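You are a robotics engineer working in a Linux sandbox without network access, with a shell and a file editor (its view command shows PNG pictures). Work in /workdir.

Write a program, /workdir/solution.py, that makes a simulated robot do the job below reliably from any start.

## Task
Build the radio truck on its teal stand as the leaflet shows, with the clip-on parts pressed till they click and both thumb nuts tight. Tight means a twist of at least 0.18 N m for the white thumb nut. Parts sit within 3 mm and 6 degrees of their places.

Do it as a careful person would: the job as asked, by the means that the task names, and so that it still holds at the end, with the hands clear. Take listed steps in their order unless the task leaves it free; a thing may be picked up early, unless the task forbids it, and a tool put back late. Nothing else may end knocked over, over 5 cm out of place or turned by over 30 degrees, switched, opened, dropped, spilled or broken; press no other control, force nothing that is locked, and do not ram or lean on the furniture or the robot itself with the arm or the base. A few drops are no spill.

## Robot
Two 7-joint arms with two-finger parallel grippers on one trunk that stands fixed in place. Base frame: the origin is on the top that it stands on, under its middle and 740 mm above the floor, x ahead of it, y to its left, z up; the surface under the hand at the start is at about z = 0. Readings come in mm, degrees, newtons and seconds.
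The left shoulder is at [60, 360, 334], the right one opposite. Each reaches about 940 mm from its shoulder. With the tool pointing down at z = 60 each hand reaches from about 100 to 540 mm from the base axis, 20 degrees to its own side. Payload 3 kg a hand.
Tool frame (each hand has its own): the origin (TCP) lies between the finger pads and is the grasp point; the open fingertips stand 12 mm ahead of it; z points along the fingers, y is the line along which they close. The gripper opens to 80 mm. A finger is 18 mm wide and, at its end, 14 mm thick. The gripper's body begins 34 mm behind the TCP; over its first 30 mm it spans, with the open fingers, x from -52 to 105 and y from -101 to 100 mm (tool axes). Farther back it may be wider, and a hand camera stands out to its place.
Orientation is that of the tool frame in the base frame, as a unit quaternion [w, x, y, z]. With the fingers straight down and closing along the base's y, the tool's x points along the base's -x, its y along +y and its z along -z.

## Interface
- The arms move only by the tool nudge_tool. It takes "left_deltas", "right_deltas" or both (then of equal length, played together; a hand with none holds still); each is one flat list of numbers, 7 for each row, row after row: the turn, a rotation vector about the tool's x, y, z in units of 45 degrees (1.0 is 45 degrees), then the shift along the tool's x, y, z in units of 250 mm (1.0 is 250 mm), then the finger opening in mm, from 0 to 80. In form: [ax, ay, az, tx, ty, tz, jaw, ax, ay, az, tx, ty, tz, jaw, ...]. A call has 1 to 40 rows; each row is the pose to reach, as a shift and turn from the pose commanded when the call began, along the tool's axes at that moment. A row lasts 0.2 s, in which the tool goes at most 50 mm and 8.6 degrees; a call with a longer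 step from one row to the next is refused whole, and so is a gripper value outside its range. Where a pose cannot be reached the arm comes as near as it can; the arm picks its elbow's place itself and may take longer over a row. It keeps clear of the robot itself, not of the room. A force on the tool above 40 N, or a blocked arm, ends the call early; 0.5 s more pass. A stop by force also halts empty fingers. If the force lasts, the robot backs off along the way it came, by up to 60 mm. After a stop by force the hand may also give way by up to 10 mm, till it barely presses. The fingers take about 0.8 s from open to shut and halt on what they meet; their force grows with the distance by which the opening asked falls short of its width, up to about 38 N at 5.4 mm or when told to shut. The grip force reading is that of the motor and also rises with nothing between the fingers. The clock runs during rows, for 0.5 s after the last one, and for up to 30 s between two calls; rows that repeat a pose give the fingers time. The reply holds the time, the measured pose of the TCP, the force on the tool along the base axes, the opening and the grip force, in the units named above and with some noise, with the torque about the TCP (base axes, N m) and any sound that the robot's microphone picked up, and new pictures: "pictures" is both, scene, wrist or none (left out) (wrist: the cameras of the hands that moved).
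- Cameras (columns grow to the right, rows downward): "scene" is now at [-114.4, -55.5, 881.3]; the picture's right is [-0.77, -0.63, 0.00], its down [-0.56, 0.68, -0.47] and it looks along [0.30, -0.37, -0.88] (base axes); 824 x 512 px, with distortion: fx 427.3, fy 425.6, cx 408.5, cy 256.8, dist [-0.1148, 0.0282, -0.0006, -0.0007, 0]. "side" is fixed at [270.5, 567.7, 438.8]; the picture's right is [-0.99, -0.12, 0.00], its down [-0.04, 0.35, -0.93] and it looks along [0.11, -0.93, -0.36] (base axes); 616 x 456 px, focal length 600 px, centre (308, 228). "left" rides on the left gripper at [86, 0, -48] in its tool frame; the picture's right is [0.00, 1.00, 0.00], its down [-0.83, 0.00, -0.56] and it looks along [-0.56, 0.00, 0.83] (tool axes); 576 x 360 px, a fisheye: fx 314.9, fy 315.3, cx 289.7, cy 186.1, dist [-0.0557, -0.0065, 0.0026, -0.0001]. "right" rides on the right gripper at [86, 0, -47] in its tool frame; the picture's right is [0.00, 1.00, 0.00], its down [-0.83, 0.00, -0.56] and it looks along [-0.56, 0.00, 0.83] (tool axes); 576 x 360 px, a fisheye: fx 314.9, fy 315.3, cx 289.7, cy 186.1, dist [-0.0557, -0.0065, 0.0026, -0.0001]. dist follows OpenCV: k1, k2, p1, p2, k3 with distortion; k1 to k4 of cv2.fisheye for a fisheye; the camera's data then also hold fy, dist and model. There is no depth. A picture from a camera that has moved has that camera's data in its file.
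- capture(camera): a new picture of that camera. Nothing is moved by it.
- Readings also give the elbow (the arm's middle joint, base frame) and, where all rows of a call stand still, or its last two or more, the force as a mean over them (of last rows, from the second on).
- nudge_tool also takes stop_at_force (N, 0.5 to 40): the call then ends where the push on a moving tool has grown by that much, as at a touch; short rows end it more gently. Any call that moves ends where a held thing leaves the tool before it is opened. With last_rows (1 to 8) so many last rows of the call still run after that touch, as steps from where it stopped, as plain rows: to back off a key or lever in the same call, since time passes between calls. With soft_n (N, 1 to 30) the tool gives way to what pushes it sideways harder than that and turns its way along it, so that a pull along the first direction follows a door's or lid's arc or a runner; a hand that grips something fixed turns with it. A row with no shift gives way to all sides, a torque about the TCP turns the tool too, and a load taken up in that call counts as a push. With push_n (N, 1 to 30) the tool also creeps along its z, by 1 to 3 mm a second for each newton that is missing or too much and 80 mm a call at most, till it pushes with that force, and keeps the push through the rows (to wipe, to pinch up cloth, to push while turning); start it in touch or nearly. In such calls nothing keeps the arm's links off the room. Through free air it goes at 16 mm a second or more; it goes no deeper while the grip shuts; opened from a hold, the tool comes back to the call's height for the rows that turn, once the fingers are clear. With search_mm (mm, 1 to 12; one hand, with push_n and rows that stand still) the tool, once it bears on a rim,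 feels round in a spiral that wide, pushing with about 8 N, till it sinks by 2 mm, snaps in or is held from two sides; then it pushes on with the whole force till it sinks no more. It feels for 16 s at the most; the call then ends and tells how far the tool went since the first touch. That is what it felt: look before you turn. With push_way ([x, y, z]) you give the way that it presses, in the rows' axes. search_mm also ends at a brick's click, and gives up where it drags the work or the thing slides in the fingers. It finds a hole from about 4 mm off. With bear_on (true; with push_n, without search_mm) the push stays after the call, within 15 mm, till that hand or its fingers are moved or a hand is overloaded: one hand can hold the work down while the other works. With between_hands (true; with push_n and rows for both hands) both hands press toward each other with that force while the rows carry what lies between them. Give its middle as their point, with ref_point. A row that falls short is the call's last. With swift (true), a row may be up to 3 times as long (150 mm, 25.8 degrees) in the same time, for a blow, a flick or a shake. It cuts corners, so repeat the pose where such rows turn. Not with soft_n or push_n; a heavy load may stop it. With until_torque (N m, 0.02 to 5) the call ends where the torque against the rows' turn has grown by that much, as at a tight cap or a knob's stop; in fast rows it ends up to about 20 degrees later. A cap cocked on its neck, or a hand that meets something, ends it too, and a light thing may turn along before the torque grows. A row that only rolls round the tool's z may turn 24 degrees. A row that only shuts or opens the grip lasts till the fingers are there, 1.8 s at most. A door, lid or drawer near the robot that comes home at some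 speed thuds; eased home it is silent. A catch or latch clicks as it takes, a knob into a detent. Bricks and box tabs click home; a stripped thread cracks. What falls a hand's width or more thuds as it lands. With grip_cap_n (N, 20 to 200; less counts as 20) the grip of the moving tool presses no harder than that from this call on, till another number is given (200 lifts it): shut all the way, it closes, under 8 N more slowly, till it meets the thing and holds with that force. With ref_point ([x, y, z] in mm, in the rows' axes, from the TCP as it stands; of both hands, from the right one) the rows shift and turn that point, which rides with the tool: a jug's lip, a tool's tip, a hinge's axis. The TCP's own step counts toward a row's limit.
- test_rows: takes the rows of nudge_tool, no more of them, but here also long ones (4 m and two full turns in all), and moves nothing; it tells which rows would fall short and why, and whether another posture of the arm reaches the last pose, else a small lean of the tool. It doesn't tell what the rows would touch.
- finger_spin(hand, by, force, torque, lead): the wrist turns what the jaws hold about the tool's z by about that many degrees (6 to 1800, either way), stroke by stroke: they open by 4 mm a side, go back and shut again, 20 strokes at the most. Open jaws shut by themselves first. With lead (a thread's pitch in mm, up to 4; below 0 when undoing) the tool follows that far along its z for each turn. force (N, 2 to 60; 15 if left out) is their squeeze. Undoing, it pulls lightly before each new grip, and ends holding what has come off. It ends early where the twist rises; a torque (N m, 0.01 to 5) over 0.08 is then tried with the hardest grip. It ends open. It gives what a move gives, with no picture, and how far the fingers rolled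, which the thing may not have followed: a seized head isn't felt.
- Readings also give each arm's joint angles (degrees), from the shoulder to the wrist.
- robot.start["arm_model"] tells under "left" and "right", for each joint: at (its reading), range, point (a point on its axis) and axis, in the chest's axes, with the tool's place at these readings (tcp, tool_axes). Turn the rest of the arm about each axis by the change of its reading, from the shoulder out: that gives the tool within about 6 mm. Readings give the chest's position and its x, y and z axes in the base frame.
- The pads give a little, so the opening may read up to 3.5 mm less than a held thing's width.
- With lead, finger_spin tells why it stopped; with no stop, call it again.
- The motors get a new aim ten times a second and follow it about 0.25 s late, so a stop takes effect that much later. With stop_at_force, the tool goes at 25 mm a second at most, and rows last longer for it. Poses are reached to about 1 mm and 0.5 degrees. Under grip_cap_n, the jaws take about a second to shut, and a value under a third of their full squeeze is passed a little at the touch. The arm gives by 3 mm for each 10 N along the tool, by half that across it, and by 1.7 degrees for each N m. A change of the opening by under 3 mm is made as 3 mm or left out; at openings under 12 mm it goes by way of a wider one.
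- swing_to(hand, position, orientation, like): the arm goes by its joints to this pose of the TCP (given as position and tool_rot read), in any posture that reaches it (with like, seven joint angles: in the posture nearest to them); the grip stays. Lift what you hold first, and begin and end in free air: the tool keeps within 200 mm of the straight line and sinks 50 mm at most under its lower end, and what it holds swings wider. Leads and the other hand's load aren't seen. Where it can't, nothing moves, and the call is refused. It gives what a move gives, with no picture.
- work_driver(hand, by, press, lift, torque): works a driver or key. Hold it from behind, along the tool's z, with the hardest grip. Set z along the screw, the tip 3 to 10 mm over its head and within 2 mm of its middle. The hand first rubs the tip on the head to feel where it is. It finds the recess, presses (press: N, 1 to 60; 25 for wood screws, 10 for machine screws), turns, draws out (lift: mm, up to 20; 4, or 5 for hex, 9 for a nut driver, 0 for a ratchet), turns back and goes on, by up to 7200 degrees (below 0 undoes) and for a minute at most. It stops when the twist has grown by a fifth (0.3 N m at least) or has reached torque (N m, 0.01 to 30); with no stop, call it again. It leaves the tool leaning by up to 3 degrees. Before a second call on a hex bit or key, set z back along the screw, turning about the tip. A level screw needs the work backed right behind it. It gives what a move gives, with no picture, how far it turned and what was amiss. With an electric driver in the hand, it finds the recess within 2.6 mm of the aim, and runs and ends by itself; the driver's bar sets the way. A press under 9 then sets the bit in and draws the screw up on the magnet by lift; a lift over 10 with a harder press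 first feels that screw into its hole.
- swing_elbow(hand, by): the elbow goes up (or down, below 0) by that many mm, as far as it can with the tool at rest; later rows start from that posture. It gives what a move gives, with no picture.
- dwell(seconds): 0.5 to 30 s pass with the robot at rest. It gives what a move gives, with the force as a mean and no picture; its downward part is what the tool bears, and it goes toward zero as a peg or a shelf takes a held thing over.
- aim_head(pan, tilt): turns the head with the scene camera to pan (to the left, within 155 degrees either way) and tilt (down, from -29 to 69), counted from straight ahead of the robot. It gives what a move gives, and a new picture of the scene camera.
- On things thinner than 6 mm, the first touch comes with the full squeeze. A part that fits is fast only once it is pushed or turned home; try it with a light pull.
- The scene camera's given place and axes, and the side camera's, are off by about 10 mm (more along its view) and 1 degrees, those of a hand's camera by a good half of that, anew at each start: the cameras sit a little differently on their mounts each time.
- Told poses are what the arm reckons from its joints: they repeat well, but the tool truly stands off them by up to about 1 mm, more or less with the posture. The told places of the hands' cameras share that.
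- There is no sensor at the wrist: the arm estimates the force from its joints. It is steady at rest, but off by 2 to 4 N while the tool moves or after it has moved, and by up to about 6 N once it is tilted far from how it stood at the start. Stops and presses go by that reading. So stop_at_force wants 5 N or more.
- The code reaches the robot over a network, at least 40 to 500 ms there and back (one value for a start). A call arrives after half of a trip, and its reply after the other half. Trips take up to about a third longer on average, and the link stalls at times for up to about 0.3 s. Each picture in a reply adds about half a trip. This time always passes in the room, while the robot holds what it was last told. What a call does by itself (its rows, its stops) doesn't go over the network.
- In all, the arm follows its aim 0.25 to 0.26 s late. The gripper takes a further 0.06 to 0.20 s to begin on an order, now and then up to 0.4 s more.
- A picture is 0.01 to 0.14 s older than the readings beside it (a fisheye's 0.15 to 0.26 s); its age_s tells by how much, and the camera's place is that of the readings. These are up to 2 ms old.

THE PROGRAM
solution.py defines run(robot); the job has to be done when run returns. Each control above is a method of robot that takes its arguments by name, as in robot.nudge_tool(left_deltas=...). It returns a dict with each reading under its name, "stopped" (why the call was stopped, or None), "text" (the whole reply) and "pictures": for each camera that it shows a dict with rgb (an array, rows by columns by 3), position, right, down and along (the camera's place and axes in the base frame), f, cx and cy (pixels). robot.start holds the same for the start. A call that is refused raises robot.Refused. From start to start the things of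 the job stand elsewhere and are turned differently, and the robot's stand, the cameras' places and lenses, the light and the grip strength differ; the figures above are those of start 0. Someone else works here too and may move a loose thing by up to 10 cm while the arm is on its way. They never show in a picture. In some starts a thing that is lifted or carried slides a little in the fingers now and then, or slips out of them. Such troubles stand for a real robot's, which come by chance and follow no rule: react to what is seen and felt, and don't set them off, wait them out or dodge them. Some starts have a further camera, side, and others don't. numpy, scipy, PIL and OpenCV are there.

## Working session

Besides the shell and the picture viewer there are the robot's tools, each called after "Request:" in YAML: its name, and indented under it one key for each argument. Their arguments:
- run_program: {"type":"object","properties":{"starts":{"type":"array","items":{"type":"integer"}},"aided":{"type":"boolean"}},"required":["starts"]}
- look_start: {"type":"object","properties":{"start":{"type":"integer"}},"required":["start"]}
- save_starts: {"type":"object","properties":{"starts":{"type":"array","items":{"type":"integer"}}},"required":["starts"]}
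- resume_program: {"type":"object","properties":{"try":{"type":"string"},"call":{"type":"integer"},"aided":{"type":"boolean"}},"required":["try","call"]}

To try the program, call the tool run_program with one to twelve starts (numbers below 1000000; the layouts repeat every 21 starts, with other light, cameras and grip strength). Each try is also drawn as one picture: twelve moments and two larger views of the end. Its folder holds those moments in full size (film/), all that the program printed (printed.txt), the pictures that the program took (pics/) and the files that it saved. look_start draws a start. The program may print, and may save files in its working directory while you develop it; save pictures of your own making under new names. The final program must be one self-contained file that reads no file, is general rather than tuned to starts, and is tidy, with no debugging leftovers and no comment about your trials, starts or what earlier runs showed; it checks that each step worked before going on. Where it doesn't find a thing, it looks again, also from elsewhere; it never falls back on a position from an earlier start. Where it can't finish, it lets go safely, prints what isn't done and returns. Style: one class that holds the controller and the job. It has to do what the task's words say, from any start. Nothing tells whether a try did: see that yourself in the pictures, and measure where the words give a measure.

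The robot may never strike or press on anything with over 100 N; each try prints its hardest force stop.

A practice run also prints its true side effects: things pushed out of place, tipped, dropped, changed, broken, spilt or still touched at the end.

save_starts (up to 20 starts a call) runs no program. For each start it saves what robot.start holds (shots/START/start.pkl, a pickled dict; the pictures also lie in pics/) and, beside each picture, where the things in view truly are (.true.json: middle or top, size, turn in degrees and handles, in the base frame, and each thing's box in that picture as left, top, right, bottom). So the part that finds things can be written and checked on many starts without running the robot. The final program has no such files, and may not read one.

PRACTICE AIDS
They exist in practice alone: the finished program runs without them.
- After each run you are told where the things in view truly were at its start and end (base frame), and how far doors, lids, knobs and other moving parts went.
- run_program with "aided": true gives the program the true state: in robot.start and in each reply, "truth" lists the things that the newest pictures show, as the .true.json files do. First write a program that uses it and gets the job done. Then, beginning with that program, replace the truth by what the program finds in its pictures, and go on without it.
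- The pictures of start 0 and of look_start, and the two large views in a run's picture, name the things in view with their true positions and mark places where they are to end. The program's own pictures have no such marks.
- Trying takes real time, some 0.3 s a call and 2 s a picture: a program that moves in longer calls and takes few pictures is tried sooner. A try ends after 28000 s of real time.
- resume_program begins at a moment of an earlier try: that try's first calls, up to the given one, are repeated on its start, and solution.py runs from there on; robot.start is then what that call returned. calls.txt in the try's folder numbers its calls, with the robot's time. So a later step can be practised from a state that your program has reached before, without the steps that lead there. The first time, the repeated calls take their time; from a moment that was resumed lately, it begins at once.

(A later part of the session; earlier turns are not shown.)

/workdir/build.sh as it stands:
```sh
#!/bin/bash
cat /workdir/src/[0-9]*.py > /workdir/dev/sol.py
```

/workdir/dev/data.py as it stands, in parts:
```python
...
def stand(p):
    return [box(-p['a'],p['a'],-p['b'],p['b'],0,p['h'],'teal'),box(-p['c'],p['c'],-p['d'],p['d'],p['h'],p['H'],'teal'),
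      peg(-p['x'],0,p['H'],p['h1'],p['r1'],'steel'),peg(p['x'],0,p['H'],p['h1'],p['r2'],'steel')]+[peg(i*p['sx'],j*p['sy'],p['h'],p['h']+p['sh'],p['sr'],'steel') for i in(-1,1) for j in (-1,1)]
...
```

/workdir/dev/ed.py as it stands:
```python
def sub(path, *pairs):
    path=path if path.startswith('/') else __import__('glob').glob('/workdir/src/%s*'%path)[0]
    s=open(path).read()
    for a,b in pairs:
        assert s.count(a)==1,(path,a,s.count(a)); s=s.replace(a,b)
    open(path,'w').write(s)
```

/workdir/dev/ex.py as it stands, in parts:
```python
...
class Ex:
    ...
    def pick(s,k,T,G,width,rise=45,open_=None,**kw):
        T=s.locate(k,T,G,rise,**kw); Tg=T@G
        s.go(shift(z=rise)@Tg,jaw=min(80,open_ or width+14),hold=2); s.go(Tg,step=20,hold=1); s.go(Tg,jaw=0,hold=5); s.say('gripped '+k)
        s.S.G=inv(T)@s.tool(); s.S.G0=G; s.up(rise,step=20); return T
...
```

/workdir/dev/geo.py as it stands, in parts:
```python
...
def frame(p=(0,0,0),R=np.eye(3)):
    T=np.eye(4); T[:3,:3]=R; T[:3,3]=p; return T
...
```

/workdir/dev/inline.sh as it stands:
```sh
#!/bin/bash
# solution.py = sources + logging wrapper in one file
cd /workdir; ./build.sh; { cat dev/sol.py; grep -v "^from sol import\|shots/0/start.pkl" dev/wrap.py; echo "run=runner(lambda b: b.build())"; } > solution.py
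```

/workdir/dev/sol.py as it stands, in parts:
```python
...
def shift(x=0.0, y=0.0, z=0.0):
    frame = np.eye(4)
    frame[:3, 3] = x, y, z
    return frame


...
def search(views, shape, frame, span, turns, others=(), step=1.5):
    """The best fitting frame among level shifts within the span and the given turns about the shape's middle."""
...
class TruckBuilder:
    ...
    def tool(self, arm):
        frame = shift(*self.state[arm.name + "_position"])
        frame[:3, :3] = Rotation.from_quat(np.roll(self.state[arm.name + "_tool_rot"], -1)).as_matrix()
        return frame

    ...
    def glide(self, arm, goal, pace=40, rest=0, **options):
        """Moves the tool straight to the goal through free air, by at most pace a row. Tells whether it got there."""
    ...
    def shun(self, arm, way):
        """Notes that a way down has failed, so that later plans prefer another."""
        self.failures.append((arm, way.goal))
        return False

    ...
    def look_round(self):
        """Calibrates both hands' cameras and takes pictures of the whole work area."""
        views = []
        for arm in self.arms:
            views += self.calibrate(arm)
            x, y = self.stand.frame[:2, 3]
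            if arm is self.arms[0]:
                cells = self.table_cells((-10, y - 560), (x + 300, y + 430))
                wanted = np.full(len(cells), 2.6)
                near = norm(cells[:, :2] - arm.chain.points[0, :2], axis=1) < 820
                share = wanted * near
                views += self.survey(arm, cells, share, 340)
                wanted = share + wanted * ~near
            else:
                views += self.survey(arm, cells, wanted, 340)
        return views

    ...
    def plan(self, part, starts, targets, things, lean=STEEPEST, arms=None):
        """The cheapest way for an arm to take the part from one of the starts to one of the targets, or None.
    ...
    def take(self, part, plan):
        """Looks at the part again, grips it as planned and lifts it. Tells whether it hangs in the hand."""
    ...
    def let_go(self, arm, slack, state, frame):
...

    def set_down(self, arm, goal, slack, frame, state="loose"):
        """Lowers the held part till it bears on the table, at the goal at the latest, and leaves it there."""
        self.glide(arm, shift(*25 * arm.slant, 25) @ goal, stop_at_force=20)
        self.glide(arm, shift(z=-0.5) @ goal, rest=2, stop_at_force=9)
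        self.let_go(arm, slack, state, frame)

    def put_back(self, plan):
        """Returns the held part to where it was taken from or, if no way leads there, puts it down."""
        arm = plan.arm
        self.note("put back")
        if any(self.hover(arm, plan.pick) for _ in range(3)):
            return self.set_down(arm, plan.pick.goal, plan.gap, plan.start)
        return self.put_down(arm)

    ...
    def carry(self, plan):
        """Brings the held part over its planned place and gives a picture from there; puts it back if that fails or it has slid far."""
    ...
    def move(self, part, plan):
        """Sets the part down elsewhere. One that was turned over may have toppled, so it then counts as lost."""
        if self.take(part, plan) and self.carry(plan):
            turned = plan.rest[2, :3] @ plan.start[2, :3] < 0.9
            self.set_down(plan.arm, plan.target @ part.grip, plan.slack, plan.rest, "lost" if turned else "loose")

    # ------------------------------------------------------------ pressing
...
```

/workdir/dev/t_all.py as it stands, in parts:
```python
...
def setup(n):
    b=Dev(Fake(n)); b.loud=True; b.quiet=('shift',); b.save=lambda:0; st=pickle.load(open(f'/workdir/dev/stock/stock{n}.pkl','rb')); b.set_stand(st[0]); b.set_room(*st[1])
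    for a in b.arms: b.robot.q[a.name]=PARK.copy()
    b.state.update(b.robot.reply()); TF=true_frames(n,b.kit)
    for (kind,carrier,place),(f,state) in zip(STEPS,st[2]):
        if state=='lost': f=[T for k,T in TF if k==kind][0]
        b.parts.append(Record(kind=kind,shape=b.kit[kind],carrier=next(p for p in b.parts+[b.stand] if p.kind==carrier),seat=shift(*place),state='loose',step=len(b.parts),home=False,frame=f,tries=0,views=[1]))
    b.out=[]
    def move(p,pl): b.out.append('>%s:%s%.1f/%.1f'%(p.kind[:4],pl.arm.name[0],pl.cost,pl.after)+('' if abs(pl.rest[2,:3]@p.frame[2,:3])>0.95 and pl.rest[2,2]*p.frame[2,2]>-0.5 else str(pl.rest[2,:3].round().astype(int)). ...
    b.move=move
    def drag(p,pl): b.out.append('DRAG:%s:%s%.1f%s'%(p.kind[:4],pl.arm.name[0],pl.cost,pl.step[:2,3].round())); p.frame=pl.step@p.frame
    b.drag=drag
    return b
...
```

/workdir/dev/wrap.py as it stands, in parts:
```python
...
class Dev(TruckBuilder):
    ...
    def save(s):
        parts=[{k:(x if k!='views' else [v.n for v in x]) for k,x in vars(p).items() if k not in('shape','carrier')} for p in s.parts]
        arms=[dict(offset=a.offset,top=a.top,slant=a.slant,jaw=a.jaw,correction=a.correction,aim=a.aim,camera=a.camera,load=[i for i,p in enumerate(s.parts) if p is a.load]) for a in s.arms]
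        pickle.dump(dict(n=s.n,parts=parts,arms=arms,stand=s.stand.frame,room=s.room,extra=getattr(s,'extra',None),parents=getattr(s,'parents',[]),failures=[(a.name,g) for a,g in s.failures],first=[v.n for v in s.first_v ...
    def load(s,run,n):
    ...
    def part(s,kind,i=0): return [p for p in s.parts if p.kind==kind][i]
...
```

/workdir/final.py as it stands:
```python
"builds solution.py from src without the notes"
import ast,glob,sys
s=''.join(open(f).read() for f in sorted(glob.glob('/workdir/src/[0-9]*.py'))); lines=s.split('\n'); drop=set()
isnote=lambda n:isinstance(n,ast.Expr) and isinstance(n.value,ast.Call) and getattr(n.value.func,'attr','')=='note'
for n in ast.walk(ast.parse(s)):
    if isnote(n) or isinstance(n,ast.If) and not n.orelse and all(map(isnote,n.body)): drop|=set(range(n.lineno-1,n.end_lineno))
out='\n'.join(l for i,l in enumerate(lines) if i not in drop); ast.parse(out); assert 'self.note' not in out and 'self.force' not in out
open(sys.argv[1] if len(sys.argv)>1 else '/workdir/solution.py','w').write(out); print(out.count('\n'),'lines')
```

View /workdir/m1.png

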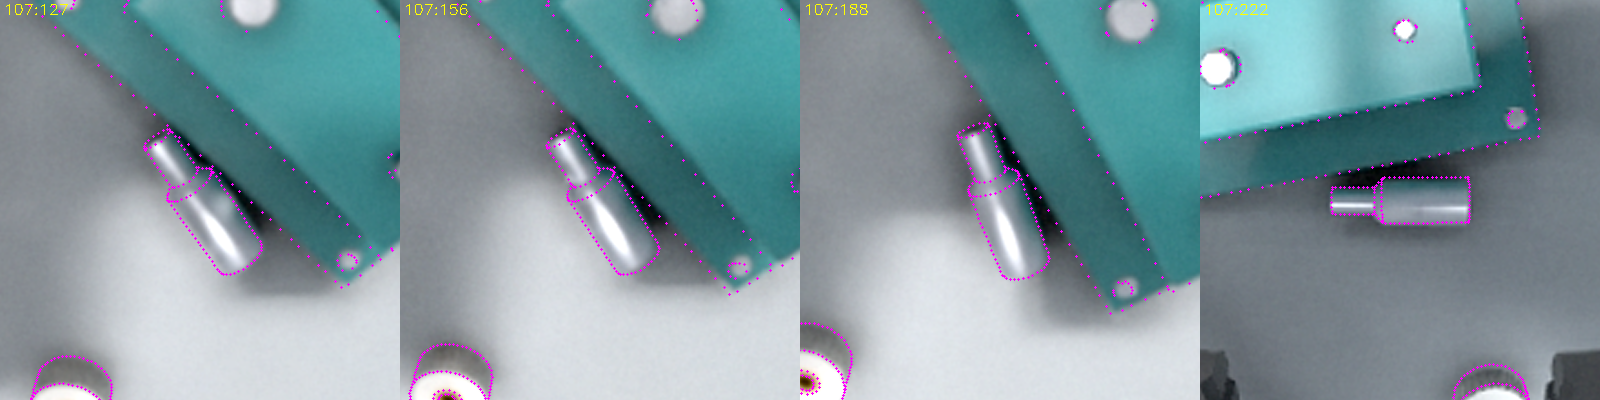

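```bash
cd /workdir; ./py final.py /tmp/final.py; cat > dev/lint.py <<'E'
import ast,sys,re,collections
s=open(sys.argv[1]).read(); t=ast.parse(s)
names=collections.Counter(n.id for n in ast.walk(t) if isinstance(n,ast.Name) and isinstance(n.ctx,ast.Load)); attrs=collections.Counter(n.attr for n in ast.walk(t) if isinstance(n,ast.Attribute) and isinstance(n.ctx,ast.Load))
for n in t.body:
    if isinstance(n,(ast.Import,ast.ImportFrom)):
        for a in n.names:
            if not names[(a.asname or a.name).split('.')[0]]: print('unused import',a.name)
    if isinstance(n,ast.FunctionDef) and not names[n.name]: print('unused fn',n.name)
    if isinstance(n,ast.Assign):
        for x in ast.walk(n):
            if isinstance(x,ast.Name) and isinstance(x.ctx,ast.Store) and x.id.isupper() and not names[x.id]: print('unused const',x.id)
    if isinstance(n,ast.ClassDef):
        print('class',n.name)
        for m in n.body:
            if isinstance(m,ast.FunctionDef) and not attrs[m.name]: print('unused method',m.name)
for f in ast.walk(t):
    if isinstance(f,ast.FunctionDef):
        st={n.id for n in ast.walk(f) if isinstance(n,ast.Name) and isinstance(n.ctx,ast.Store)}|{a.arg for a in f.args.args}; ld={n.id for n in ast.walk(f) if isinstance(n,ast.Name) and isinstance(n.ctx,ast.Load)}
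        if st-ld-{'_','self'}: print('unused var',f.name,st-ld-{'_','self'})
sets={n.attr for n in ast.walk(t) if isinstance(n,ast.Attribute) and isinstance(n.ctx,ast.Store)}|{k.arg for n in ast.walk(t) if isinstance(n,ast.Call) and getattr(n.func,'id','')=='Record' for k in n.keywords}
print('unread fields',[a for a in sets if a and not attrs[a]])
L=s.split('\n'); print('long',collections.Counter(min(len(l)//10*10,150) for l in L if len(l)>=120), max(map(len,L)))
print('nodoc',[f.name for f in ast.walk(t) if isinstance(f,ast.FunctionDef) and not ast.get_docstring(f)])
for i,l in enumerate(L):
    if re.search(r'#(?! ---)',l): print(i+1,l[:170])
E
./py dev/lint.py /tmp/final.py; cat src/10_geo.py | head -40; cat src/20_parts.py | tail -45
```

```text
2681 lines
class TruckBuilder
unused method __init__
unused fn run
unused var assign {'merit'}
unused var seek {'y'}
unused var plan_drag {'fine'}
unread fields []
long Counter({120: 102, 130: 34, 140: 1}) 141
nodoc ['shift', 'untwist', 'turn', 'apply', 'unit', 'box', 'slab', 'rod', 'peg', 'disc', 'thinned_points', 'stud', 'sockets', 'stand_solids', 'chassis_solids', 'body_solids', 'axle_solids', 'spins', 'flipped', 'socket_marks', 'patch', 'smoothed', 'bent', 'rays', 'on_level', 'in_picture', 'sample', 'field_of', 'head_ray', 'hues', 'likeness', 'hues_at', 'merit_of', 'footprint', 'make_chain', 'tool_of', 'ball_centres', 'thinned', 'rests_firmly', 'run', 'merits', 'misfit', 'ring', '__init__', 'make_arm', 'clicks', 'tool', 'joints', 'other', 'set_jaw', 'look', 'hover_beside', 'park', 'best_postures', 'set_stand', 'table_cells', 'open_table', 'seat_frame', 'let_go', 'far_post', 'plan_thumbing', 'build', 'measure', 'clear', 'onward']
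274 # Where the polished exhaust mirrors the lights when it lies; its outline is faint, for there it mirrors the table.
303 # Parts that look much the same when turned over or round: that turn, and the marks that tell the two ways apart.
304 # A mark has points on it, points beside it, and their least difference in red over green, blue over green and brightness.
329 # The edges of a finger's dark pad that the hand's camera sees, in the tool frame with the fingers shut.
356 # In the leaflet's order: each part, what it goes on, and where on that.
365 # How high a part stands over its seat while it rests on top of the studs.
367 # The pitch of the posts' thread, and how far above its seat a nut begins on it.
369 # How far above its seat a part first meets what it goes on; studs stand 4 mm high.
371 # How far above its seat the body meets the front post a second time, at the hole in its hood.
373 # Parts that hide their seat from the hand's camera.
375 # Parts far out on the chassis, which tips off its stand unless its other end is held down while they are pressed.
377 # Parts that might fall off if they were let go before they click.
379 # Turns about the upright to try on a part that is held by round legs, between which it can twist unseen.
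720 # Logarithms of red over green, blue over green and brightness over the table's, then how far each may stray.
728 # Large and plainly coloured parts are found first, so that small grey ones are not mistaken for bits of them.
1180 # Where the pads may pinch a part: the point between them, the axis along which they close, the width there and a cost.
1210 # Parts that are held by a soft tyre, which gives by up to 20 mm in the grip.
1212 # Where the fingertips may press a part home: the point, and the radius of a small top there.
1218 # The gap on each side of the part, the margin round the fingers, and what so little room costs.
"""Builds the radio truck on its stand. Lengths are in mm, angles in degrees, forces in N."""
from functools import lru_cache
from itertools import islice, product
from types import SimpleNamespace as Record

import cv2
import numpy as np
from numpy.linalg import inv, norm
from scipy.optimize import least_squares
from scipy.sparse.csgraph import dijkstra
from scipy.spatial import ConvexHull, cKDTree
from scipy.spatial.distance import cdist
from scipy.spatial.transform import Rotation


# ---------------------------------------------------------------- frames and solids

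def shift(x=0.0, y=0.0, z=0.0):
    frame = np.eye(4)
    frame[:3, 3] = x, y, z
    return frame


def twist(vector):
    """The frame for a shift and a rotation vector."""
    frame = shift(*vector[:3])
    frame[:3, :3] = cv2.Rodrigues(np.radians(np.array(vector[3:6], float)))[0]
    return frame


def untwist(frame):
    return np.r_[frame[:3, 3], Rotation.from_matrix(frame[:3, :3]).as_rotvec(degrees=True)]


def turn(axis, angle):
    return twist([0, 0, 0] + [angle * (name == axis) for name in "xyz"])


def moved(frame, step):
    """The frame after a shift and a turn about its own origin, both along the base axes."""
              rod((-22, 0, 108), (-170, 0, 860), 38, ""), peg(-140, 0, 820, 980, 90, "")]
    for s in BOTH:
        heel = [(x, s * 360 + t * y, z) for t in BOTH for x, y, top in ((62, 96, 12), (-95, 72, 12), (60, 64, 140), (-95, 52, 80))
                for z in (0, top)]
        solids += [peg(60, s * 360, 0, 155, 68, ""), peg(60, s * 360, 140, 290, 62, ""), (np.array(heel, float), "")]
    return solids


def barred_solids(radius):
    """The space round the arms' feet into which the robot does not let its hands go."""
    rings = [(0, -19), (28, -5), (60, 0), (125, 0), (175, -13), (215, -54)]
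    return [(np.vstack([peg(60, s * 360, z, z + 1, radius + less, "")[0] for z, less in rings]), "barred") for s in BOTH]


def backdrop_solids(feet, back):
    """Leaflets that lean back from their feet (x, and the span in y), with their props, and the wall at x = back."""
    return ([slab([(x, 0), (x + 165, 268), (x + 400, 268), (x + 400, 0)], y0, y1, "") for x, y0, y1 in feet]
            + [box(back, back + 900, -2000, 2000, 0, 2000, "")])


# In the leaflet's order: each part, what it goes on, and where on that.
STEPS = (("chassis", "stand", (0, 0, 34)), ("motor", "chassis", (-57.6, 0, 8)), ("battery", "chassis", (-9.7, 0, 8)),
         ("receiver", "chassis", (37, 0, 8)), ("geared axle", "chassis", (-72, 0, 19)), ("plain axle", "chassis", (72, 0, 19)),
         ("bumper", "chassis", (-110, 0, 8)), ("bull bar", "chassis", (110, 0, 8)), ("body", "chassis", (0, 0, 22.6)),
         ("spare wheel", "body", (-90, 0, 13.8)), ("nut", "chassis", (-90, 0, 54.3)), ("nut", "chassis", (90, 0, 53.6)),
         ("roll bar", "body", (-48, 0, 14.2)), ("seat", "body", (-9.6, 0, 17)), ("exhaust", "body", (53.2, -16, 31.3)),
         ("aerial", "body", (53.2, 16, 31.3)), ("cab", "body", (1, 0, 13.8)), ("beacon", "cab", (0, -15.8, 48.5)),
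         ("beacon", "cab", (0, 15.8, 48.5)))
CLIPPED = ("motor", "receiver", "bumper", "bull bar", "roll bar", "seat", "exhaust", "aerial", "cab", "beacon")
# How high a part stands over its seat while it rests on top of the studs.
STUD = 3.7
# The pitch of the posts' thread, and how far above its seat a nut begins on it.
PITCH, THREAD = 1.0, 6.0
# How far above its seat a part first meets what it goes on; studs stand 4 mm high.
ENTRIES = {"chassis": 7, "battery": 6, "geared axle": 12, "plain axle": 12, "body": 37, "spare wheel": 28, "nut": 11}
# How far above its seat the body meets the front post a second time, at the hole in its hood.
LEDGE = 28
# Parts that hide their seat from the hand's camera.
HIDING = ("chassis", "body", "spare wheel", "nut", "cab")
# Parts far out on the chassis, which tips off its stand unless its other end is held down while they are pressed.
OUTBOARD = ("motor", "bumper", "bull bar")
# Parts that might fall off if they were let go before they click.
TOPPLING = ("bull bar", "exhaust", "aerial", "beacon")
# Turns about the upright to try on a part that is held by round legs, between which it can twist unseen.
TWISTS = {"roll bar": (0, 3.2, -3.2)}
```

```bash
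cd /workdir; sed -n 1,150p src/20_parts.py
```

```text
# ---------------------------------------------------------------- the kit (x to the truck's front, z up)

BOTH = (-1, 1)


def stud(x, y, z):
    return peg(x, y, z, z + 3.6, 2.9, "stud")


def hoop(x, y, z0, z1, radius, colour):
    """Two legs and a top bar with rounded corners."""
    solids = [rod((x, 4 - y, z1), (x, y - 4, z1), radius, colour)]
    for s in BOTH:
        solids += [peg(x, s * y, z0, z1 - 4, radius, colour),
                   rod((x, s * (y + 0.2), z1 - 4.8), (x, s * (y - 4.8), z1 + 0.2), radius, colour)]
    return solids


def sockets(y):
    return [peg(0, s * y, -0.1, 1, 3.1, "hole") for s in BOTH]


def stand_solids():
    return ([box(-59.7, 59.7, -39.8, 39.8, 0, 5.6, "teal"), box(-41.7, 41.7, -18.8, 18.8, 5.6, 33, "teal"),
             peg(-25, 0, 33, 39.8, 4.9, "metal"), peg(25, 0, 33, 39.8, 2.9, "metal")]
            + [peg(s * 53, t * 33, 5.6, 6.6, 2.7, "metal") for s in BOTH for t in BOTH])


def chassis_solids():
    solids = [box(-117.9, 117.9, -25.9, 25.9, 0, 8, "grey"), peg(-25, 0, -0.1, 8.1, 5.3, "hole"),
              peg(25, 0, -0.1, 8.1, 3.3, "hole")]
    for s in BOTH:
        solids += [peg(s * 90, 0, 8, 64.5, 2.9, "metal"), stud(-57.6, s * 7, 8), stud(37, s * 9, 8),
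                   box(-60, 60, s * 23.1, s * 25.9, 8, 12, "grey"), box(-36, 16.5, s * 14.3, s * 17, 8, 13, "grey"),
                   box(s * 23.8 - 9.7, s * 26.3 - 9.7, -17, 17, 8, 13, "grey")]
        for t in BOTH:
            solids += [stud(s * 110, t * 12, 8)]
            solids += [box(s * 72 + u * 3.4, s * 72 + u * 12, t * 23.1, t * 25.9, 8, 27.8, "grey") for u in BOTH]
    return solids


def body_solids():
    solids = [box(-115.6, 113.4, -27.7, 27.7, 5, 13.8, "red"), box(-30.8, 32.8, -23.6, 23.6, 13.8, 15.5, "black"),
              box(41, 113.4, -27.7, 27.7, 13.8, 31, "red"), peg(-90, 0, 0, 13.9, 3.6, "hole"),
              peg(90, 0, 0, 31.1, 3.6, "hole")]
    for s in BOTH:
        solids += [stud(-48, s * 12, 13.8), stud(-9.6, s * 9, 15.5), stud(53.2, s * 16, 31)]
    return solids


def axle_solids(geared):
    solids = [disc(-27, 27, 0, 3, "metal")] + [disc(14.4, 19.2, 0, 8.5, "orange")] * geared
    for s in BOTH:
        solids += [disc(s * 35, s * 51.2, 0, 27.6, "black"), disc(s * 32.1, s * 35, 0, 23.9, "black", 27.6),
                   disc(s * 51.2, s * 54, 0, 27.6, "black", 23.9), disc(s * 31.8, s * 54.3, 0, 16.9, "yellow"),
                   disc(s * 26.8, s * 32, 0, 3.2, "yellow", 9.2)]
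    return solids


SOLIDS = {
    "stand": stand_solids(),
    "chassis": chassis_solids(),
    "motor": [box(-8.8, 8.8, -13, 13, 0, 4.8, "metal"), disc(-7.8, 11.6, 11.2, 8.4, "metal"),
              disc(-12.8, -7.8, 11.2, 8.4, "blue"), disc(12.4, 19.6, 11.2, 5.4, "brass")],
    "battery": [box(-22.6, 22.6, -13.1, 13.1, 0.4, 16.2, "green")],
    "receiver": [box(-10.8, 10.8, -15.8, 15.8, 0, 16, "blue")]
                + [box(-7.2, 7.2, y - 1.1, y + 1.1, 15, 16.2, "hole") for y in (-9, -3, 3, 9)] + sockets(9),
    "geared axle": axle_solids(True),
    "plain axle": axle_solids(False),
    "bumper": [box(-8, 8, -26, 26, 0, 12, "black"), box(-16.3, -8, -28.8, 28.8, 0, 12.6, "black")]
              + [box(-16.7, -15, s * 15.7, s * 26.3, 2.5, 9, "red") for s in BOTH] + sockets(12),
    "bull bar": [box(-8, 8, -25.9, 25.9, 0, 8, "metal"), box(8, 16.8, -28.6, 28.6, 0, 12.5, "metal")]
                + hoop(12.8, 17.1, 12.5, 35.3, 2.5, "metal") + sockets(12),
    "body": body_solids(),
    "spare wheel": [peg(0, 0, 3, 15, 26.8, "black"), peg(0, 0, 0, 3, 24, "black", 26.8),
                    peg(0, 0, 15, 17.9, 26.8, "black", 24), peg(0, 0, -0.1, 18.1, 16.4, "yellow"),
                    peg(0, 0, -0.2, 18.2, 3.6, "hole")],
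    "nut": [peg(0, 0, 0, 13.6, 12.9, "white"), peg(0, 0, -0.1, 13.7, 4.9, "brass"), peg(0, 0, -0.2, 13.8, 3.1, "hole")],
    "roll bar": [box(-8.8, 8.8, -26.8, 26.8, 0, 7.9, "black")] + hoop(0, 22, 7.9, 55, 3.3, "black") + sockets(12),
    "seat": [box(-12.9, 12.9, -16.9, 16.9, 0, 11.6, "yellow"),
             slab([(-12.5, 11.6), (-5, 11.6), (-8.8, 32), (-14.9, 32)], -16.6, 16.6, "yellow")] + sockets(9),
    "exhaust": [peg(0, 0, 0, 26.4, 7, "metal"), peg(0, 0, 26.4, 28.8, 7, "metal", 4.1), peg(0, 0, 28.8, 41.9, 4.1, "metal"),
                peg(0, 0, -0.1, 1, 3.1, "hole")],
    "aerial": [peg(0, 0, 0, 17.4, 6.9, "orange"), peg(0, 0, 17.4, 82.6, 1.3, "orange"), peg(0, 0, 82.6, 91.2, 2.9, "orange")],
    "cab": [slab([(-34.7, 0), (34.7, 0), (34.7, 22.5), (23.2, 48.3), (-34.7, 48.3)], -26.8, 26.8, "red")]
           + [stud(0, s * 15.8, 48.3) for s in BOTH],
    "beacon": [peg(0, 0, 0, 12, 7.3, "amber"), peg(0, 0, 12, 15.4, 7.3, "amber", 6), peg(0, 0, -0.1, 1, 3.1, "hole")],
}

# Where the polished exhaust mirrors the lights when it lies; its outline is faint, for there it mirrors the table.
GLEAM = [peg(0, 0, 1, 26, 2.3, "white"), peg(0, 0, 29.5, 41, 1.5, "white")]


def spins(axis, count):
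    return np.array([turn(axis, 360 * index / count) for index in range(count)])


def flipped(frames, flip):
    return np.concatenate([frames, frames @ flip])


SYMMETRIES = dict.fromkeys(SOLIDS, spins("z", 1))
SYMMETRIES.update(dict.fromkeys(("battery", "receiver", "roll bar"), spins("z", 2)))
SYMMETRIES.update(dict.fromkeys(("exhaust", "aerial", "beacon"), spins("z", 24)))
SYMMETRIES.update({kind: flipped(spins("z", 24), shift(z=height) @ turn("y", 180))
                   for kind, height in (("spare wheel", 17.9), ("nut", 13.6))})
SYMMETRIES.update({"geared axle": spins("y", 24), "plain axle": flipped(spins("y", 24), turn("z", 180))})


def socket_marks(*ys):
    ring = spins("z", 8)[:, :3, 0]
    return [(ring * 1.2 + [0, y, -0.2], ring * 5.4 + [0, y, -0.2], (0, 0, -0.4)) for y in ys]


def patch(xs, ys, z):
    return np.array([(x, y, z) for x in xs for y in ys], float)


# Parts that look much the same when turned over or round: that turn, and the marks that tell the two ways apart.
# A mark has points on it, points beside it, and their least difference in red over green, blue over green and brightness.
TELLTALES = {
    "battery": (shift(z=16.6) @ turn("x", 180),
                [(patch(range(-14, 15, 2), range(-7, 8), 16.3), patch((-19.5, 19.5), range(-8, 9, 2), 16.3), (0.07, 0, 0))]),
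    "receiver": (shift(z=16) @ turn("x", 180),
                 [(patch(range(-5, 6, 2), (-3, 3), 16.3), patch((-5, 0, 5), (-13, 13), 16.3), (0, 0, -0.13))]),
    "bumper": (shift(z=12) @ turn("x", 180), socket_marks(-12, 12)),
    "beacon": (shift(z=15.4) @ turn("x", 180), socket_marks(0)),
    "geared axle": (turn("z", 180), [(*(spins("y", 12)[:, :3, 0] * 8.7 + [0, y, 0] for y in (16.8, 0)), (0.32, 0, 0))]),
}


def hand_solids(opening):
    """The fingers, the gripper's body and its camera in the tool frame."""
    solids = []
    for s in BOTH:
        y0, y1 = s * opening / 2, s * (opening / 2 + 14)
        knuckle = box(-11, 11, y0 + s * 2, y1 + s * 12, -36, -22, "")[0]
        solids += [box(-9, 9, y0, y1, -6, 12, "finger"), (np.vstack([box(-9, 9, y0, y1, -6, -5, "")[0], knuckle]), "finger")]
    return solids + [slab([(-19, -33), (19, -33), (32, -62), (32, -110), (-32, -110), (-32, -62)], -103, 103, "palm"),
                     box(-53, -28, -16, 16, -83, -41, "palm"), peg(0, 0, -260, -100, 52, "palm"),
                     slab([(71, -64), (92, -44), (113, -65), (92, -85)], -17, 17, "camera"),
                     rod((28, 0, -93), (78, 0, -71), 9, "camera")]


# The edges of a finger's dark pad that the hand's camera sees, in the tool frame with the fingers shut.
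PAD_EDGES = np.array([[(8.8, 9.5, -3), (8.8, 9.5, 9)], [(7.3, 9.05, -4.3), (-3, 8.75, -4.4)], [(8.8, 2.3, 10.7), (8.8, 8.3, 10.7)]])


def mount_solids():
```

```bash
cd /workdir; ls -la leaf*.png; ./py -c "
from PIL import Image
for i in range(1,5): print(Image.open(f'leaf{i}.png').size)"; ls runs/072_start110/film; cat shots/0/pics/*scene.true.json 2>/dev/null | head -c 1500
```

```text
-rw-r--r-- 1 agent agent 1810387 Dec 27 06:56 leaf1.png
-rw-r--r-- 1 agent agent 1861811 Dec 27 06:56 leaf2.png
-rw-r--r-- 1 agent agent 1903456 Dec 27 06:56 leaf3.png
-rw-r--r-- 1 agent agent 1765429 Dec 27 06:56 leaf4.png
(1240, 1240)
(1240, 1240)
(1240, 1240)
(1240, 1240)
00_0s.png
01_49s.png
02_96s.png
03_150s.png
04_284s.png
05_435s.png
06_669s.png
07_825s.png
08_1020s.png
09_1327s.png
10_1711s.png
11_2054s.png
{"time_s": 0.0, "things": [{"name": "truck chassis", "centre": [148.0, -654.0, 33.0], "size": [236.0, 52.0, 65.0], "yaw": 62.0, "tilt": 0, "foot_top_z": [0.0, 65.0]}, {"name": "truck battery", "centre": [476.0, -225.0, 9.0], "size": [46.0, 27.0, 17.0], "yaw": 69.0, "tilt": 0, "foot_top_z": [0.0, 17.0], "box": [243, 228, 266, 246]}, {"name": "plain axle", "centre": [259.0, -236.0, 28.0], "size": [56.0, 108.0, 55.0], "yaw": 0.0, "tilt": 24, "foot_top_z": [-8.0, 65.0], "box": [295, 258, 346, 310]}, {"name": "geared axle", "centre": [355.0, -148.0, 27.0], "size": [56.0, 108.0, 55.0], "yaw": -10.0, "tilt": 0, "foot_top_z": [0.0, 55.0], "box": [234, 262, 289, 310]}, {"name": "truck body", "centre": [342.0, -565.0, 18.0], "size": [230.0, 56.0, 36.0], "yaw": -103.0, "tilt": 0, "foot_top_z": [0.0, 36.0], "box": [346, 148, 431, 208]}, {"name": "spare wheel", "centre": [494.0, 17.0, 9.0], "size": [54.0, 54.0, 18.0], "yaw": 78.0, "tilt": 0, "foot_top_z": [0.0, 18.0], "box": [155, 292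, 182, 317]}, {"name": "truck motor", "centre": [412.0, -339.0, 10.0], "size": [18.0, 33.0, 20.0], "yaw": 166.0, "tilt": 0, "foot_top_z": [0.0, 20.0], "box": [299, 214, 314, 228]}, {"name": "radio receiver", "centre": [279.0, -414.0, 8.0], "size": [22.0, 32.0, 16.0], "yaw": -80.0, "tilt": 0, "foot_top_z": [0.0, 16.0]}, {"name": "truck bumper", "centre": [398.0, -400.0, 7.0], "size": [25.0, 58.0, 13.0], "yaw": 92.0, "tilt": 0, "foot_top_z": [0.0, 13.0], "box": [318, 198, 341, 218]}, {"name": "bull bar", "centr
```

```bash
cd /workdir; ./py -c "
from PIL import Image
ims=[Image.open(f'leaf{i}.png').resize((760,760),Image.LANCZOS) for i in range(1,5)]
o=Image.new('RGB',(1520,1520))
for i,m in enumerate(ims): o.paste(m,(760*(i%2),760*(i//2)))
o.save('m2.png')"; ./py -c "
import json
for t in json.load(open(__import__('glob').glob('shots/0/pics/*scene.true.json')[0]))['things']: print(t['name'],t['size'],[k for k in t if k not in('name','size','centre','yaw','tilt','foot_top_z','box')])"
```

```text
truck chassis [236.0, 52.0, 65.0] []
truck battery [46.0, 27.0, 17.0] []
plain axle [56.0, 108.0, 55.0] []
geared axle [56.0, 108.0, 55.0] []
truck body [230.0, 56.0, 36.0] []
spare wheel [54.0, 54.0, 18.0] []
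truck motor [18.0, 33.0, 20.0] []
radio receiver [22.0, 32.0, 16.0] []
truck bumper [25.0, 58.0, 13.0] []
bull bar [25.0, 58.0, 39.0] []
white thumb nut [26.0, 26.0, 14.0] []
white thumb nut [26.0, 26.0, 14.0] []
truck seat [28.0, 34.0, 33.0] []
roll bar [18.0, 54.0, 60.0] []
truck aerial [14.0, 14.0, 92.0] []
exhaust stack [14.0, 14.0, 42.0] []
```

View /workdir/m2.png

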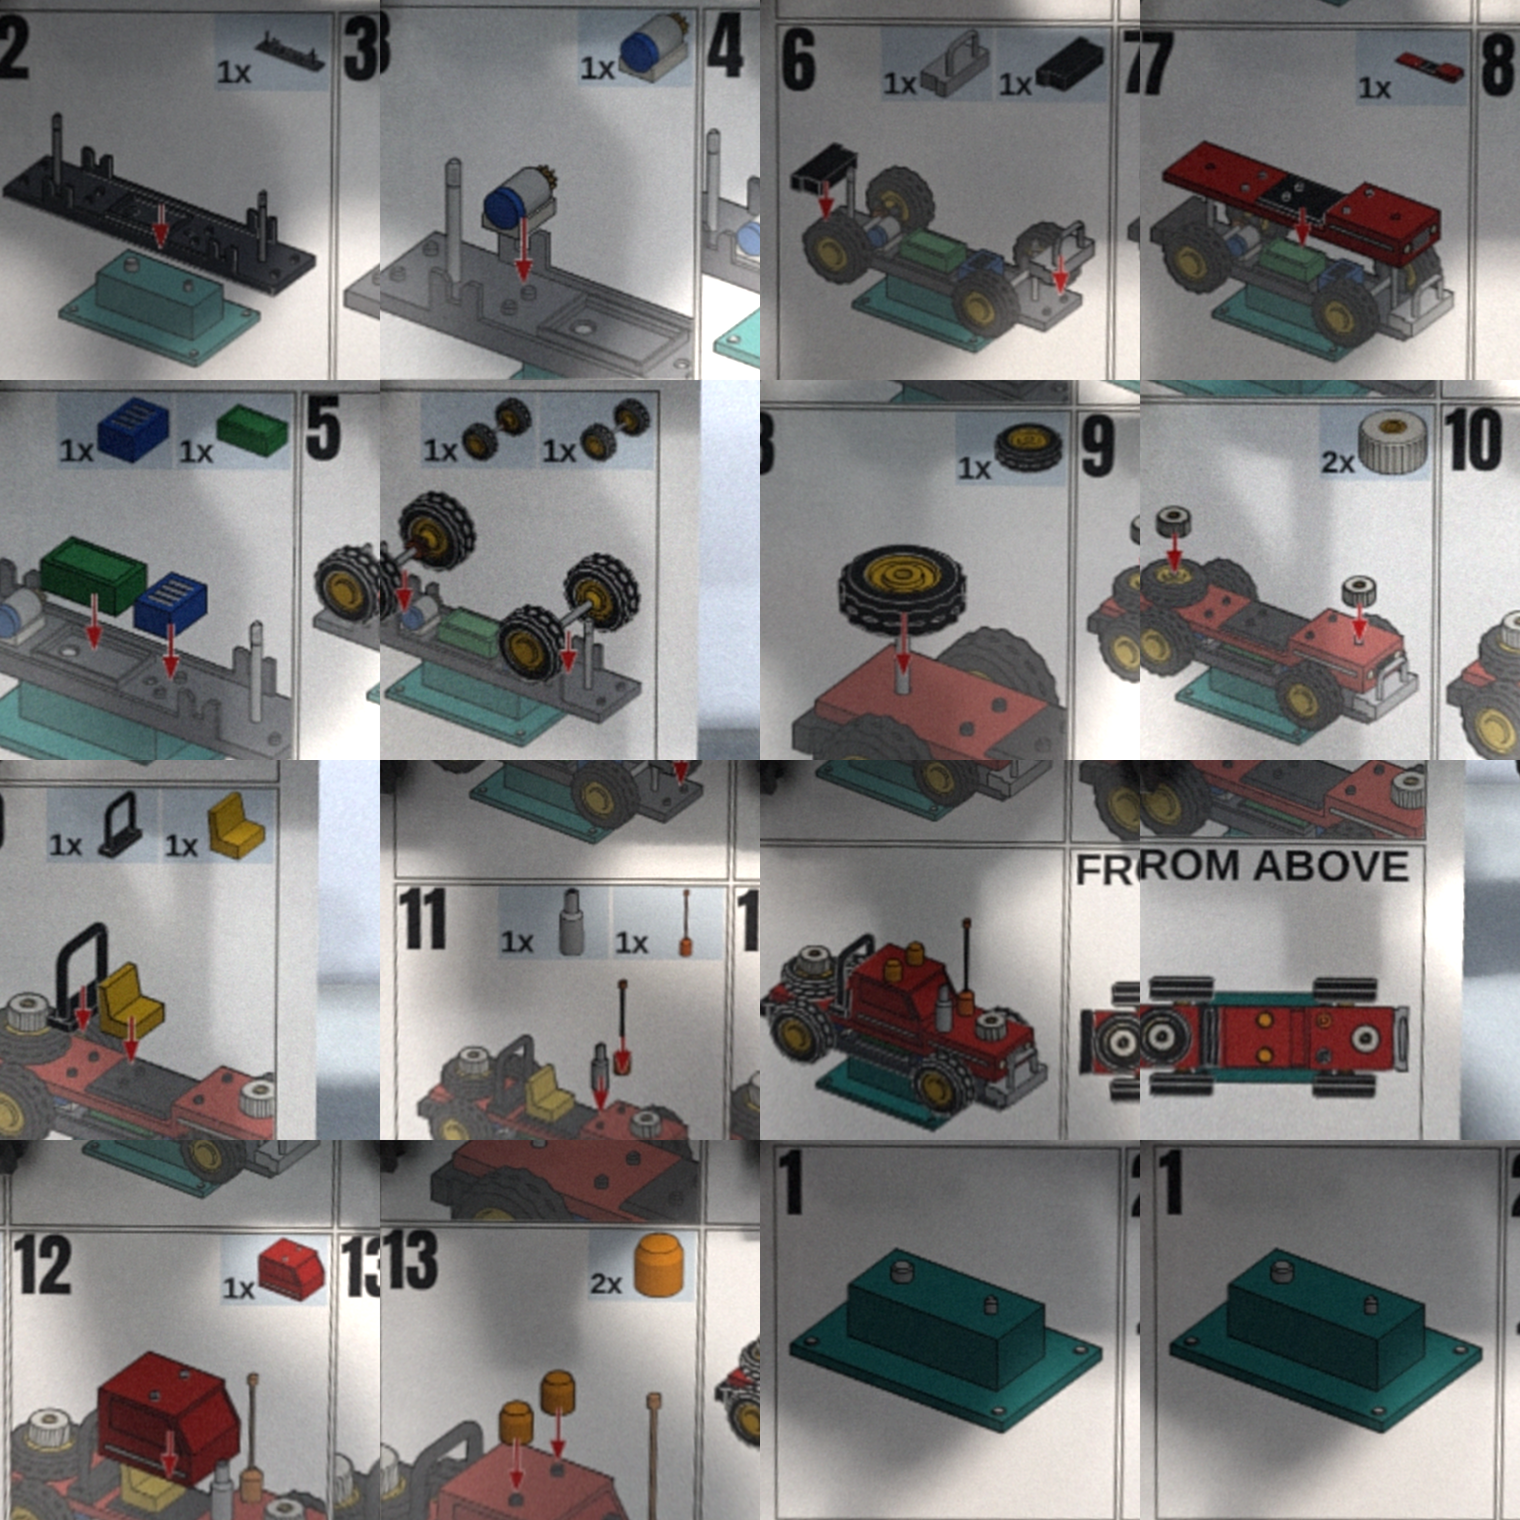

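```bash
cd /workdir; awk '$1>=180 && $1<=320' runs/072_start105/log.txt | cut -c1-220 | grep -v " place \| carrier " | head -50; echo; awk '$1>=760 && $1<=830' runs/072_start105/log.txt | cut -c1-160 | grep -v " place \| carrier \| tipped" | head -30; grep -n "STYLES =" -B1 -A22 src/40_kin.py
```

```text
184 shut 31.60 31.60 35.90 [-0.1 0.2 -0.2 0.1 -0.0 -0.0]
188   refused swing_to right
198 shift battery left 2.03 0.67 [280.00 -97.67]
207 shut 45.20 45.20 35.30 [0.1 0.2 -0.1 -0.1 -0.1 0.1]
212 SLID [-3.3 11.3 0.0]
212 put back
216   stopped nudge row 1 (left hand): touch [-1.6 1.8 0.4]
219 shift battery right 3.00 0.67 [280.00 -97.67]
228 shut 45.20 45.20 36.20 [-0.3 -0.3 -0.4 0.1 -0.1 -0.1]
234   refused swing_to right
235   refused swing_to right
236   refused swing_to right
243 shift beacon left 2.08 0.42 [310.00 -37.67]
252 shut 13.90 14.60 36.10 [-0.2 -0.1 0.2 -0.0 -0.2 -0.0]
258 SLID [0.6 1.7 0.0]
263 shift beacon right 5.09 0.68 [205.00 -97.67]
273 shut 13.90 14.60 36.20 [0.3 0.0 -0.0 0.1 -0.1 -0.1]
280   refused swing_to right
283   short right [204.7 -92.9 65.4] [-0.3 -0.0 22.8] 0.49 [-101 -2 163 172 2 6 -209] [(row 3: joint 3, 4, 7 at its end (1 is at the shoulder); short by 22.0 mm and 1.0 degrees)]
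284   short right [204.2 -93.1 55.5] [-0.8 -0.2 38.4] 1.58 [-99 -6 163 171 1 4 -207] [(row 1: joint 3, 7 at its end (1 is at the shoulder); short by 14.0 mm and 1.0 degrees)]
287 shift nut right 1.86 0.13 [490.00 -52.67]
297 shut 24.90 25.80 35.60 [-0.2 -0.6 -0.4 0.1 0.0 0.2]
308 shift nut left 3.16 0.92 [205.00 -217.67]
318 shut 24.90 25.80 36.00 [0.2 -0.5 -0.7 0.0 0.2 0.2]

761 steady 0.00
767 pecks [1.96] at [-0.2 -0.5 -0.0]
768 pushed [-0.1 0.1 0.0] 8.80 [0.1 0.3 0.1] 9.60
769    heard: snap
769 pushed [-0.1 0.3 -0.8] 16.40 [0.2 0.3 -0.0] 20.30
775 clear 0 0 [-1.5 inf -1.2 inf -1.2 inf -0.8 inf -0.8 inf]
777 -- body 1 1127s
777 == body right 2.59 [11 0 18 -37 0 176] 8.00 4.00 [23 24]
786 inspect battery 9.09 0.84 [0.8 0.8 1.3 0.2 -23.5 -0.7]
799 inspect battery 0.60 0.80 [-0.1 -0.1 -0.2 -1.0 -0.4 -0.3]
799 inspect geared axle 0.36 0.81 [0.3 -0.3 0.2 -0.2 -0.1 0.8]
799 inspect plain axle 0.21 0.75 [0.1 -0.5 -0.0 -0.2 0.2 0.9]
808 shut 55.10 55.40 36.30 [0.0 0.3 0.5 0.1 -0.1 -0.1]
821 sink [0.1 -0.0 0.4] [-1.7 -2.0 1.4]
823 sink [0.4 -0.5 0.3] [-0.8 -3.7 -0.6]
825 sink [-0.2 -0.4 0.1] [-1.2 -2.9 0.2]
826 clear 0 0 [-3.5 inf -3.2 inf -3.2 inf -2.9 inf -2.9 inf]
829 inspect body 1.26 1.03 [2.8 -1.5 -0.7 0.4 -0.2 -0.2]
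829 -- spare wheel 1 1194s
829 == spare wheel left 0.31 [0 0 17 0 0 0] 8.00 4.00 [0 0]
4-DOWN = np.diag([-1.0, 1.0, -1.0, 1.0])
5:STYLES = ((0, 0), (-35, 0), (35, 0), (-70, 0), (70, 0), (20, 145), (-20, -145), (45, 100), (-45, -100),
6-          (100, -140), (-100, 140))
7-
8-
9-def make_chain(start, hand):
10-    model = start["arm_model"][hand]
11-    axes, chest = np.array(start["chest axes"], float).T, np.array(start["chest position"], float)
12-    tool = shift(*(axes @ model["tcp"] + chest))
13-    tool[:3, :3] = Rotation.from_matrix(axes @ np.array(model["tool_axes"]).T).as_matrix()
14-    ways = unit(np.array(model["axis"]) @ axes.T)
15-    cross = np.array([np.cross(np.eye(3), way) for way in ways])
16-    return Record(at=np.array(model["at"]), limits=np.array(model["range"], float), axes=ways, tool=tool,
17-                  points=np.array(model["point"]) @ axes.T + chest, cross=cross, square=cross @ cross)
18-
19-
20-def links(chain, joints):
21-    """For each posture, how each link has moved from the model's posture."""
22-    angles = np.radians(np.atleast_2d(joints) - chain.at)[:, :, None, None]
23-    turns = np.eye(3) + np.sin(angles) * chain.cross + (1 - np.cos(angles)) * chain.square
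24-    frames = np.zeros(turns.shape[:2] + (4, 4))
25-    frames[..., :3, :3], frames[..., 3, 3] = turns, 1
26-    frames[..., :3, 3] = chain.points - (turns @ chain.points[:, :, None])[..., 0]
27-    for joint in range(1, 7):
```

```bash
cd /workdir/dev; cat > /tmp/e.py <<'E'
import sys; sys.path.insert(0,'/workdir/dev')
from ed import sub
sub('70_', ('''    def set_down(self, arm, goal, slack, frame, state="loose"):
        """Lowers the held part till it bears on the table, at the goal at the latest, and leaves it there."""
        self.glide(arm, shift(*25 * arm.slant, 25) @ goal, stop_at_force=20)
        self.glide(arm, shift(z=-0.5) @ goal, rest=2, stop_at_force=9)
        self.let_go(arm, slack, state, frame)
''','''    def set_down(self, arm, goal):
        """Lowers the held part till it bears on the table, at the goal at the latest. Tells whether the arm reaches so far."""
        self.glide(arm, shift(*25 * arm.slant, 25) @ goal, stop_at_force=20)
        self.glide(arm, shift(z=-0.5) @ goal, rest=2, stop_at_force=9)
        return bool(self.state["stopped"]) or self.tool(arm)[2, 3] < goal[2, 3] + 6
'''),
('''            return self.set_down(arm, plan.pick.goal, plan.gap, plan.start)
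''','''            return self.let_go(arm, plan.gap, "loose" if self.set_down(arm, plan.pick.goal) else "lost", plan.start)
'''),
('''        if self.take(part, plan) and self.carry(plan):
            turned = plan.rest[2, :3] @ plan.start[2, :3] < 0.9
            self.set_down(plan.arm, plan.target @ part.grip, plan.slack, plan.rest, "lost" if turned else "loose")
''','''        if not (self.take(part, plan) and self.carry(plan)):
            return
        if self.set_down(plan.arm, plan.target @ part.grip):
            turned = plan.rest[2, :3] @ plan.start[2, :3] < 0.9
            self.let_go(plan.arm, plan.slack, "lost" if turned else "loose", plan.rest)
        else:
            self.shun(plan.arm, plan.place)
            self.put_back(plan)
'''))
sub('55_', ('''        x, y = self.stand.frame[:2, 3]
        whole = np.array([-30, self.wall - 60]), np.array([x + 340, self.border + 220])
''','''        whole = np.array([-30, self.wall - 60]), np.array([self.stand.frame[0, 3] + 340, self.border + 220])
'''))
E
../py /tmp/e.py; grep -n "set_down" ../src/*.py *.py | cut -c1-150; ./inline.sh; cd ..; ./py -c "import solution; print('ok')"
```

```text
../src/70_handle.py:90:    def set_down(self, arm, goal):
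../src/70_handle.py:101:            return self.let_go(arm, plan.gap, "loose" if self.set_down(arm, plan.pick.goal) else "lost", plan.start)
../src/70_handle.py:141:        if self.set_down(plan.arm, plan.target @ part.grip):
sol.py:2303:    def set_down(self, arm, goal, slack, frame, state="loose"):
sol.py:2314:            return self.set_down(arm, plan.pick.goal, plan.gap, plan.start)
sol.py:2354:            self.set_down(plan.arm, plan.target @ part.grip, plan.slack, plan.rest, "lost" if turned else "loose")
x_hand.py:8:        if pl and b.take(ch,pl) and b.carry(pl): b.set_down(pl.arm,pl.target@ch.grip,pl.slack,pl.rest); break
ok
```

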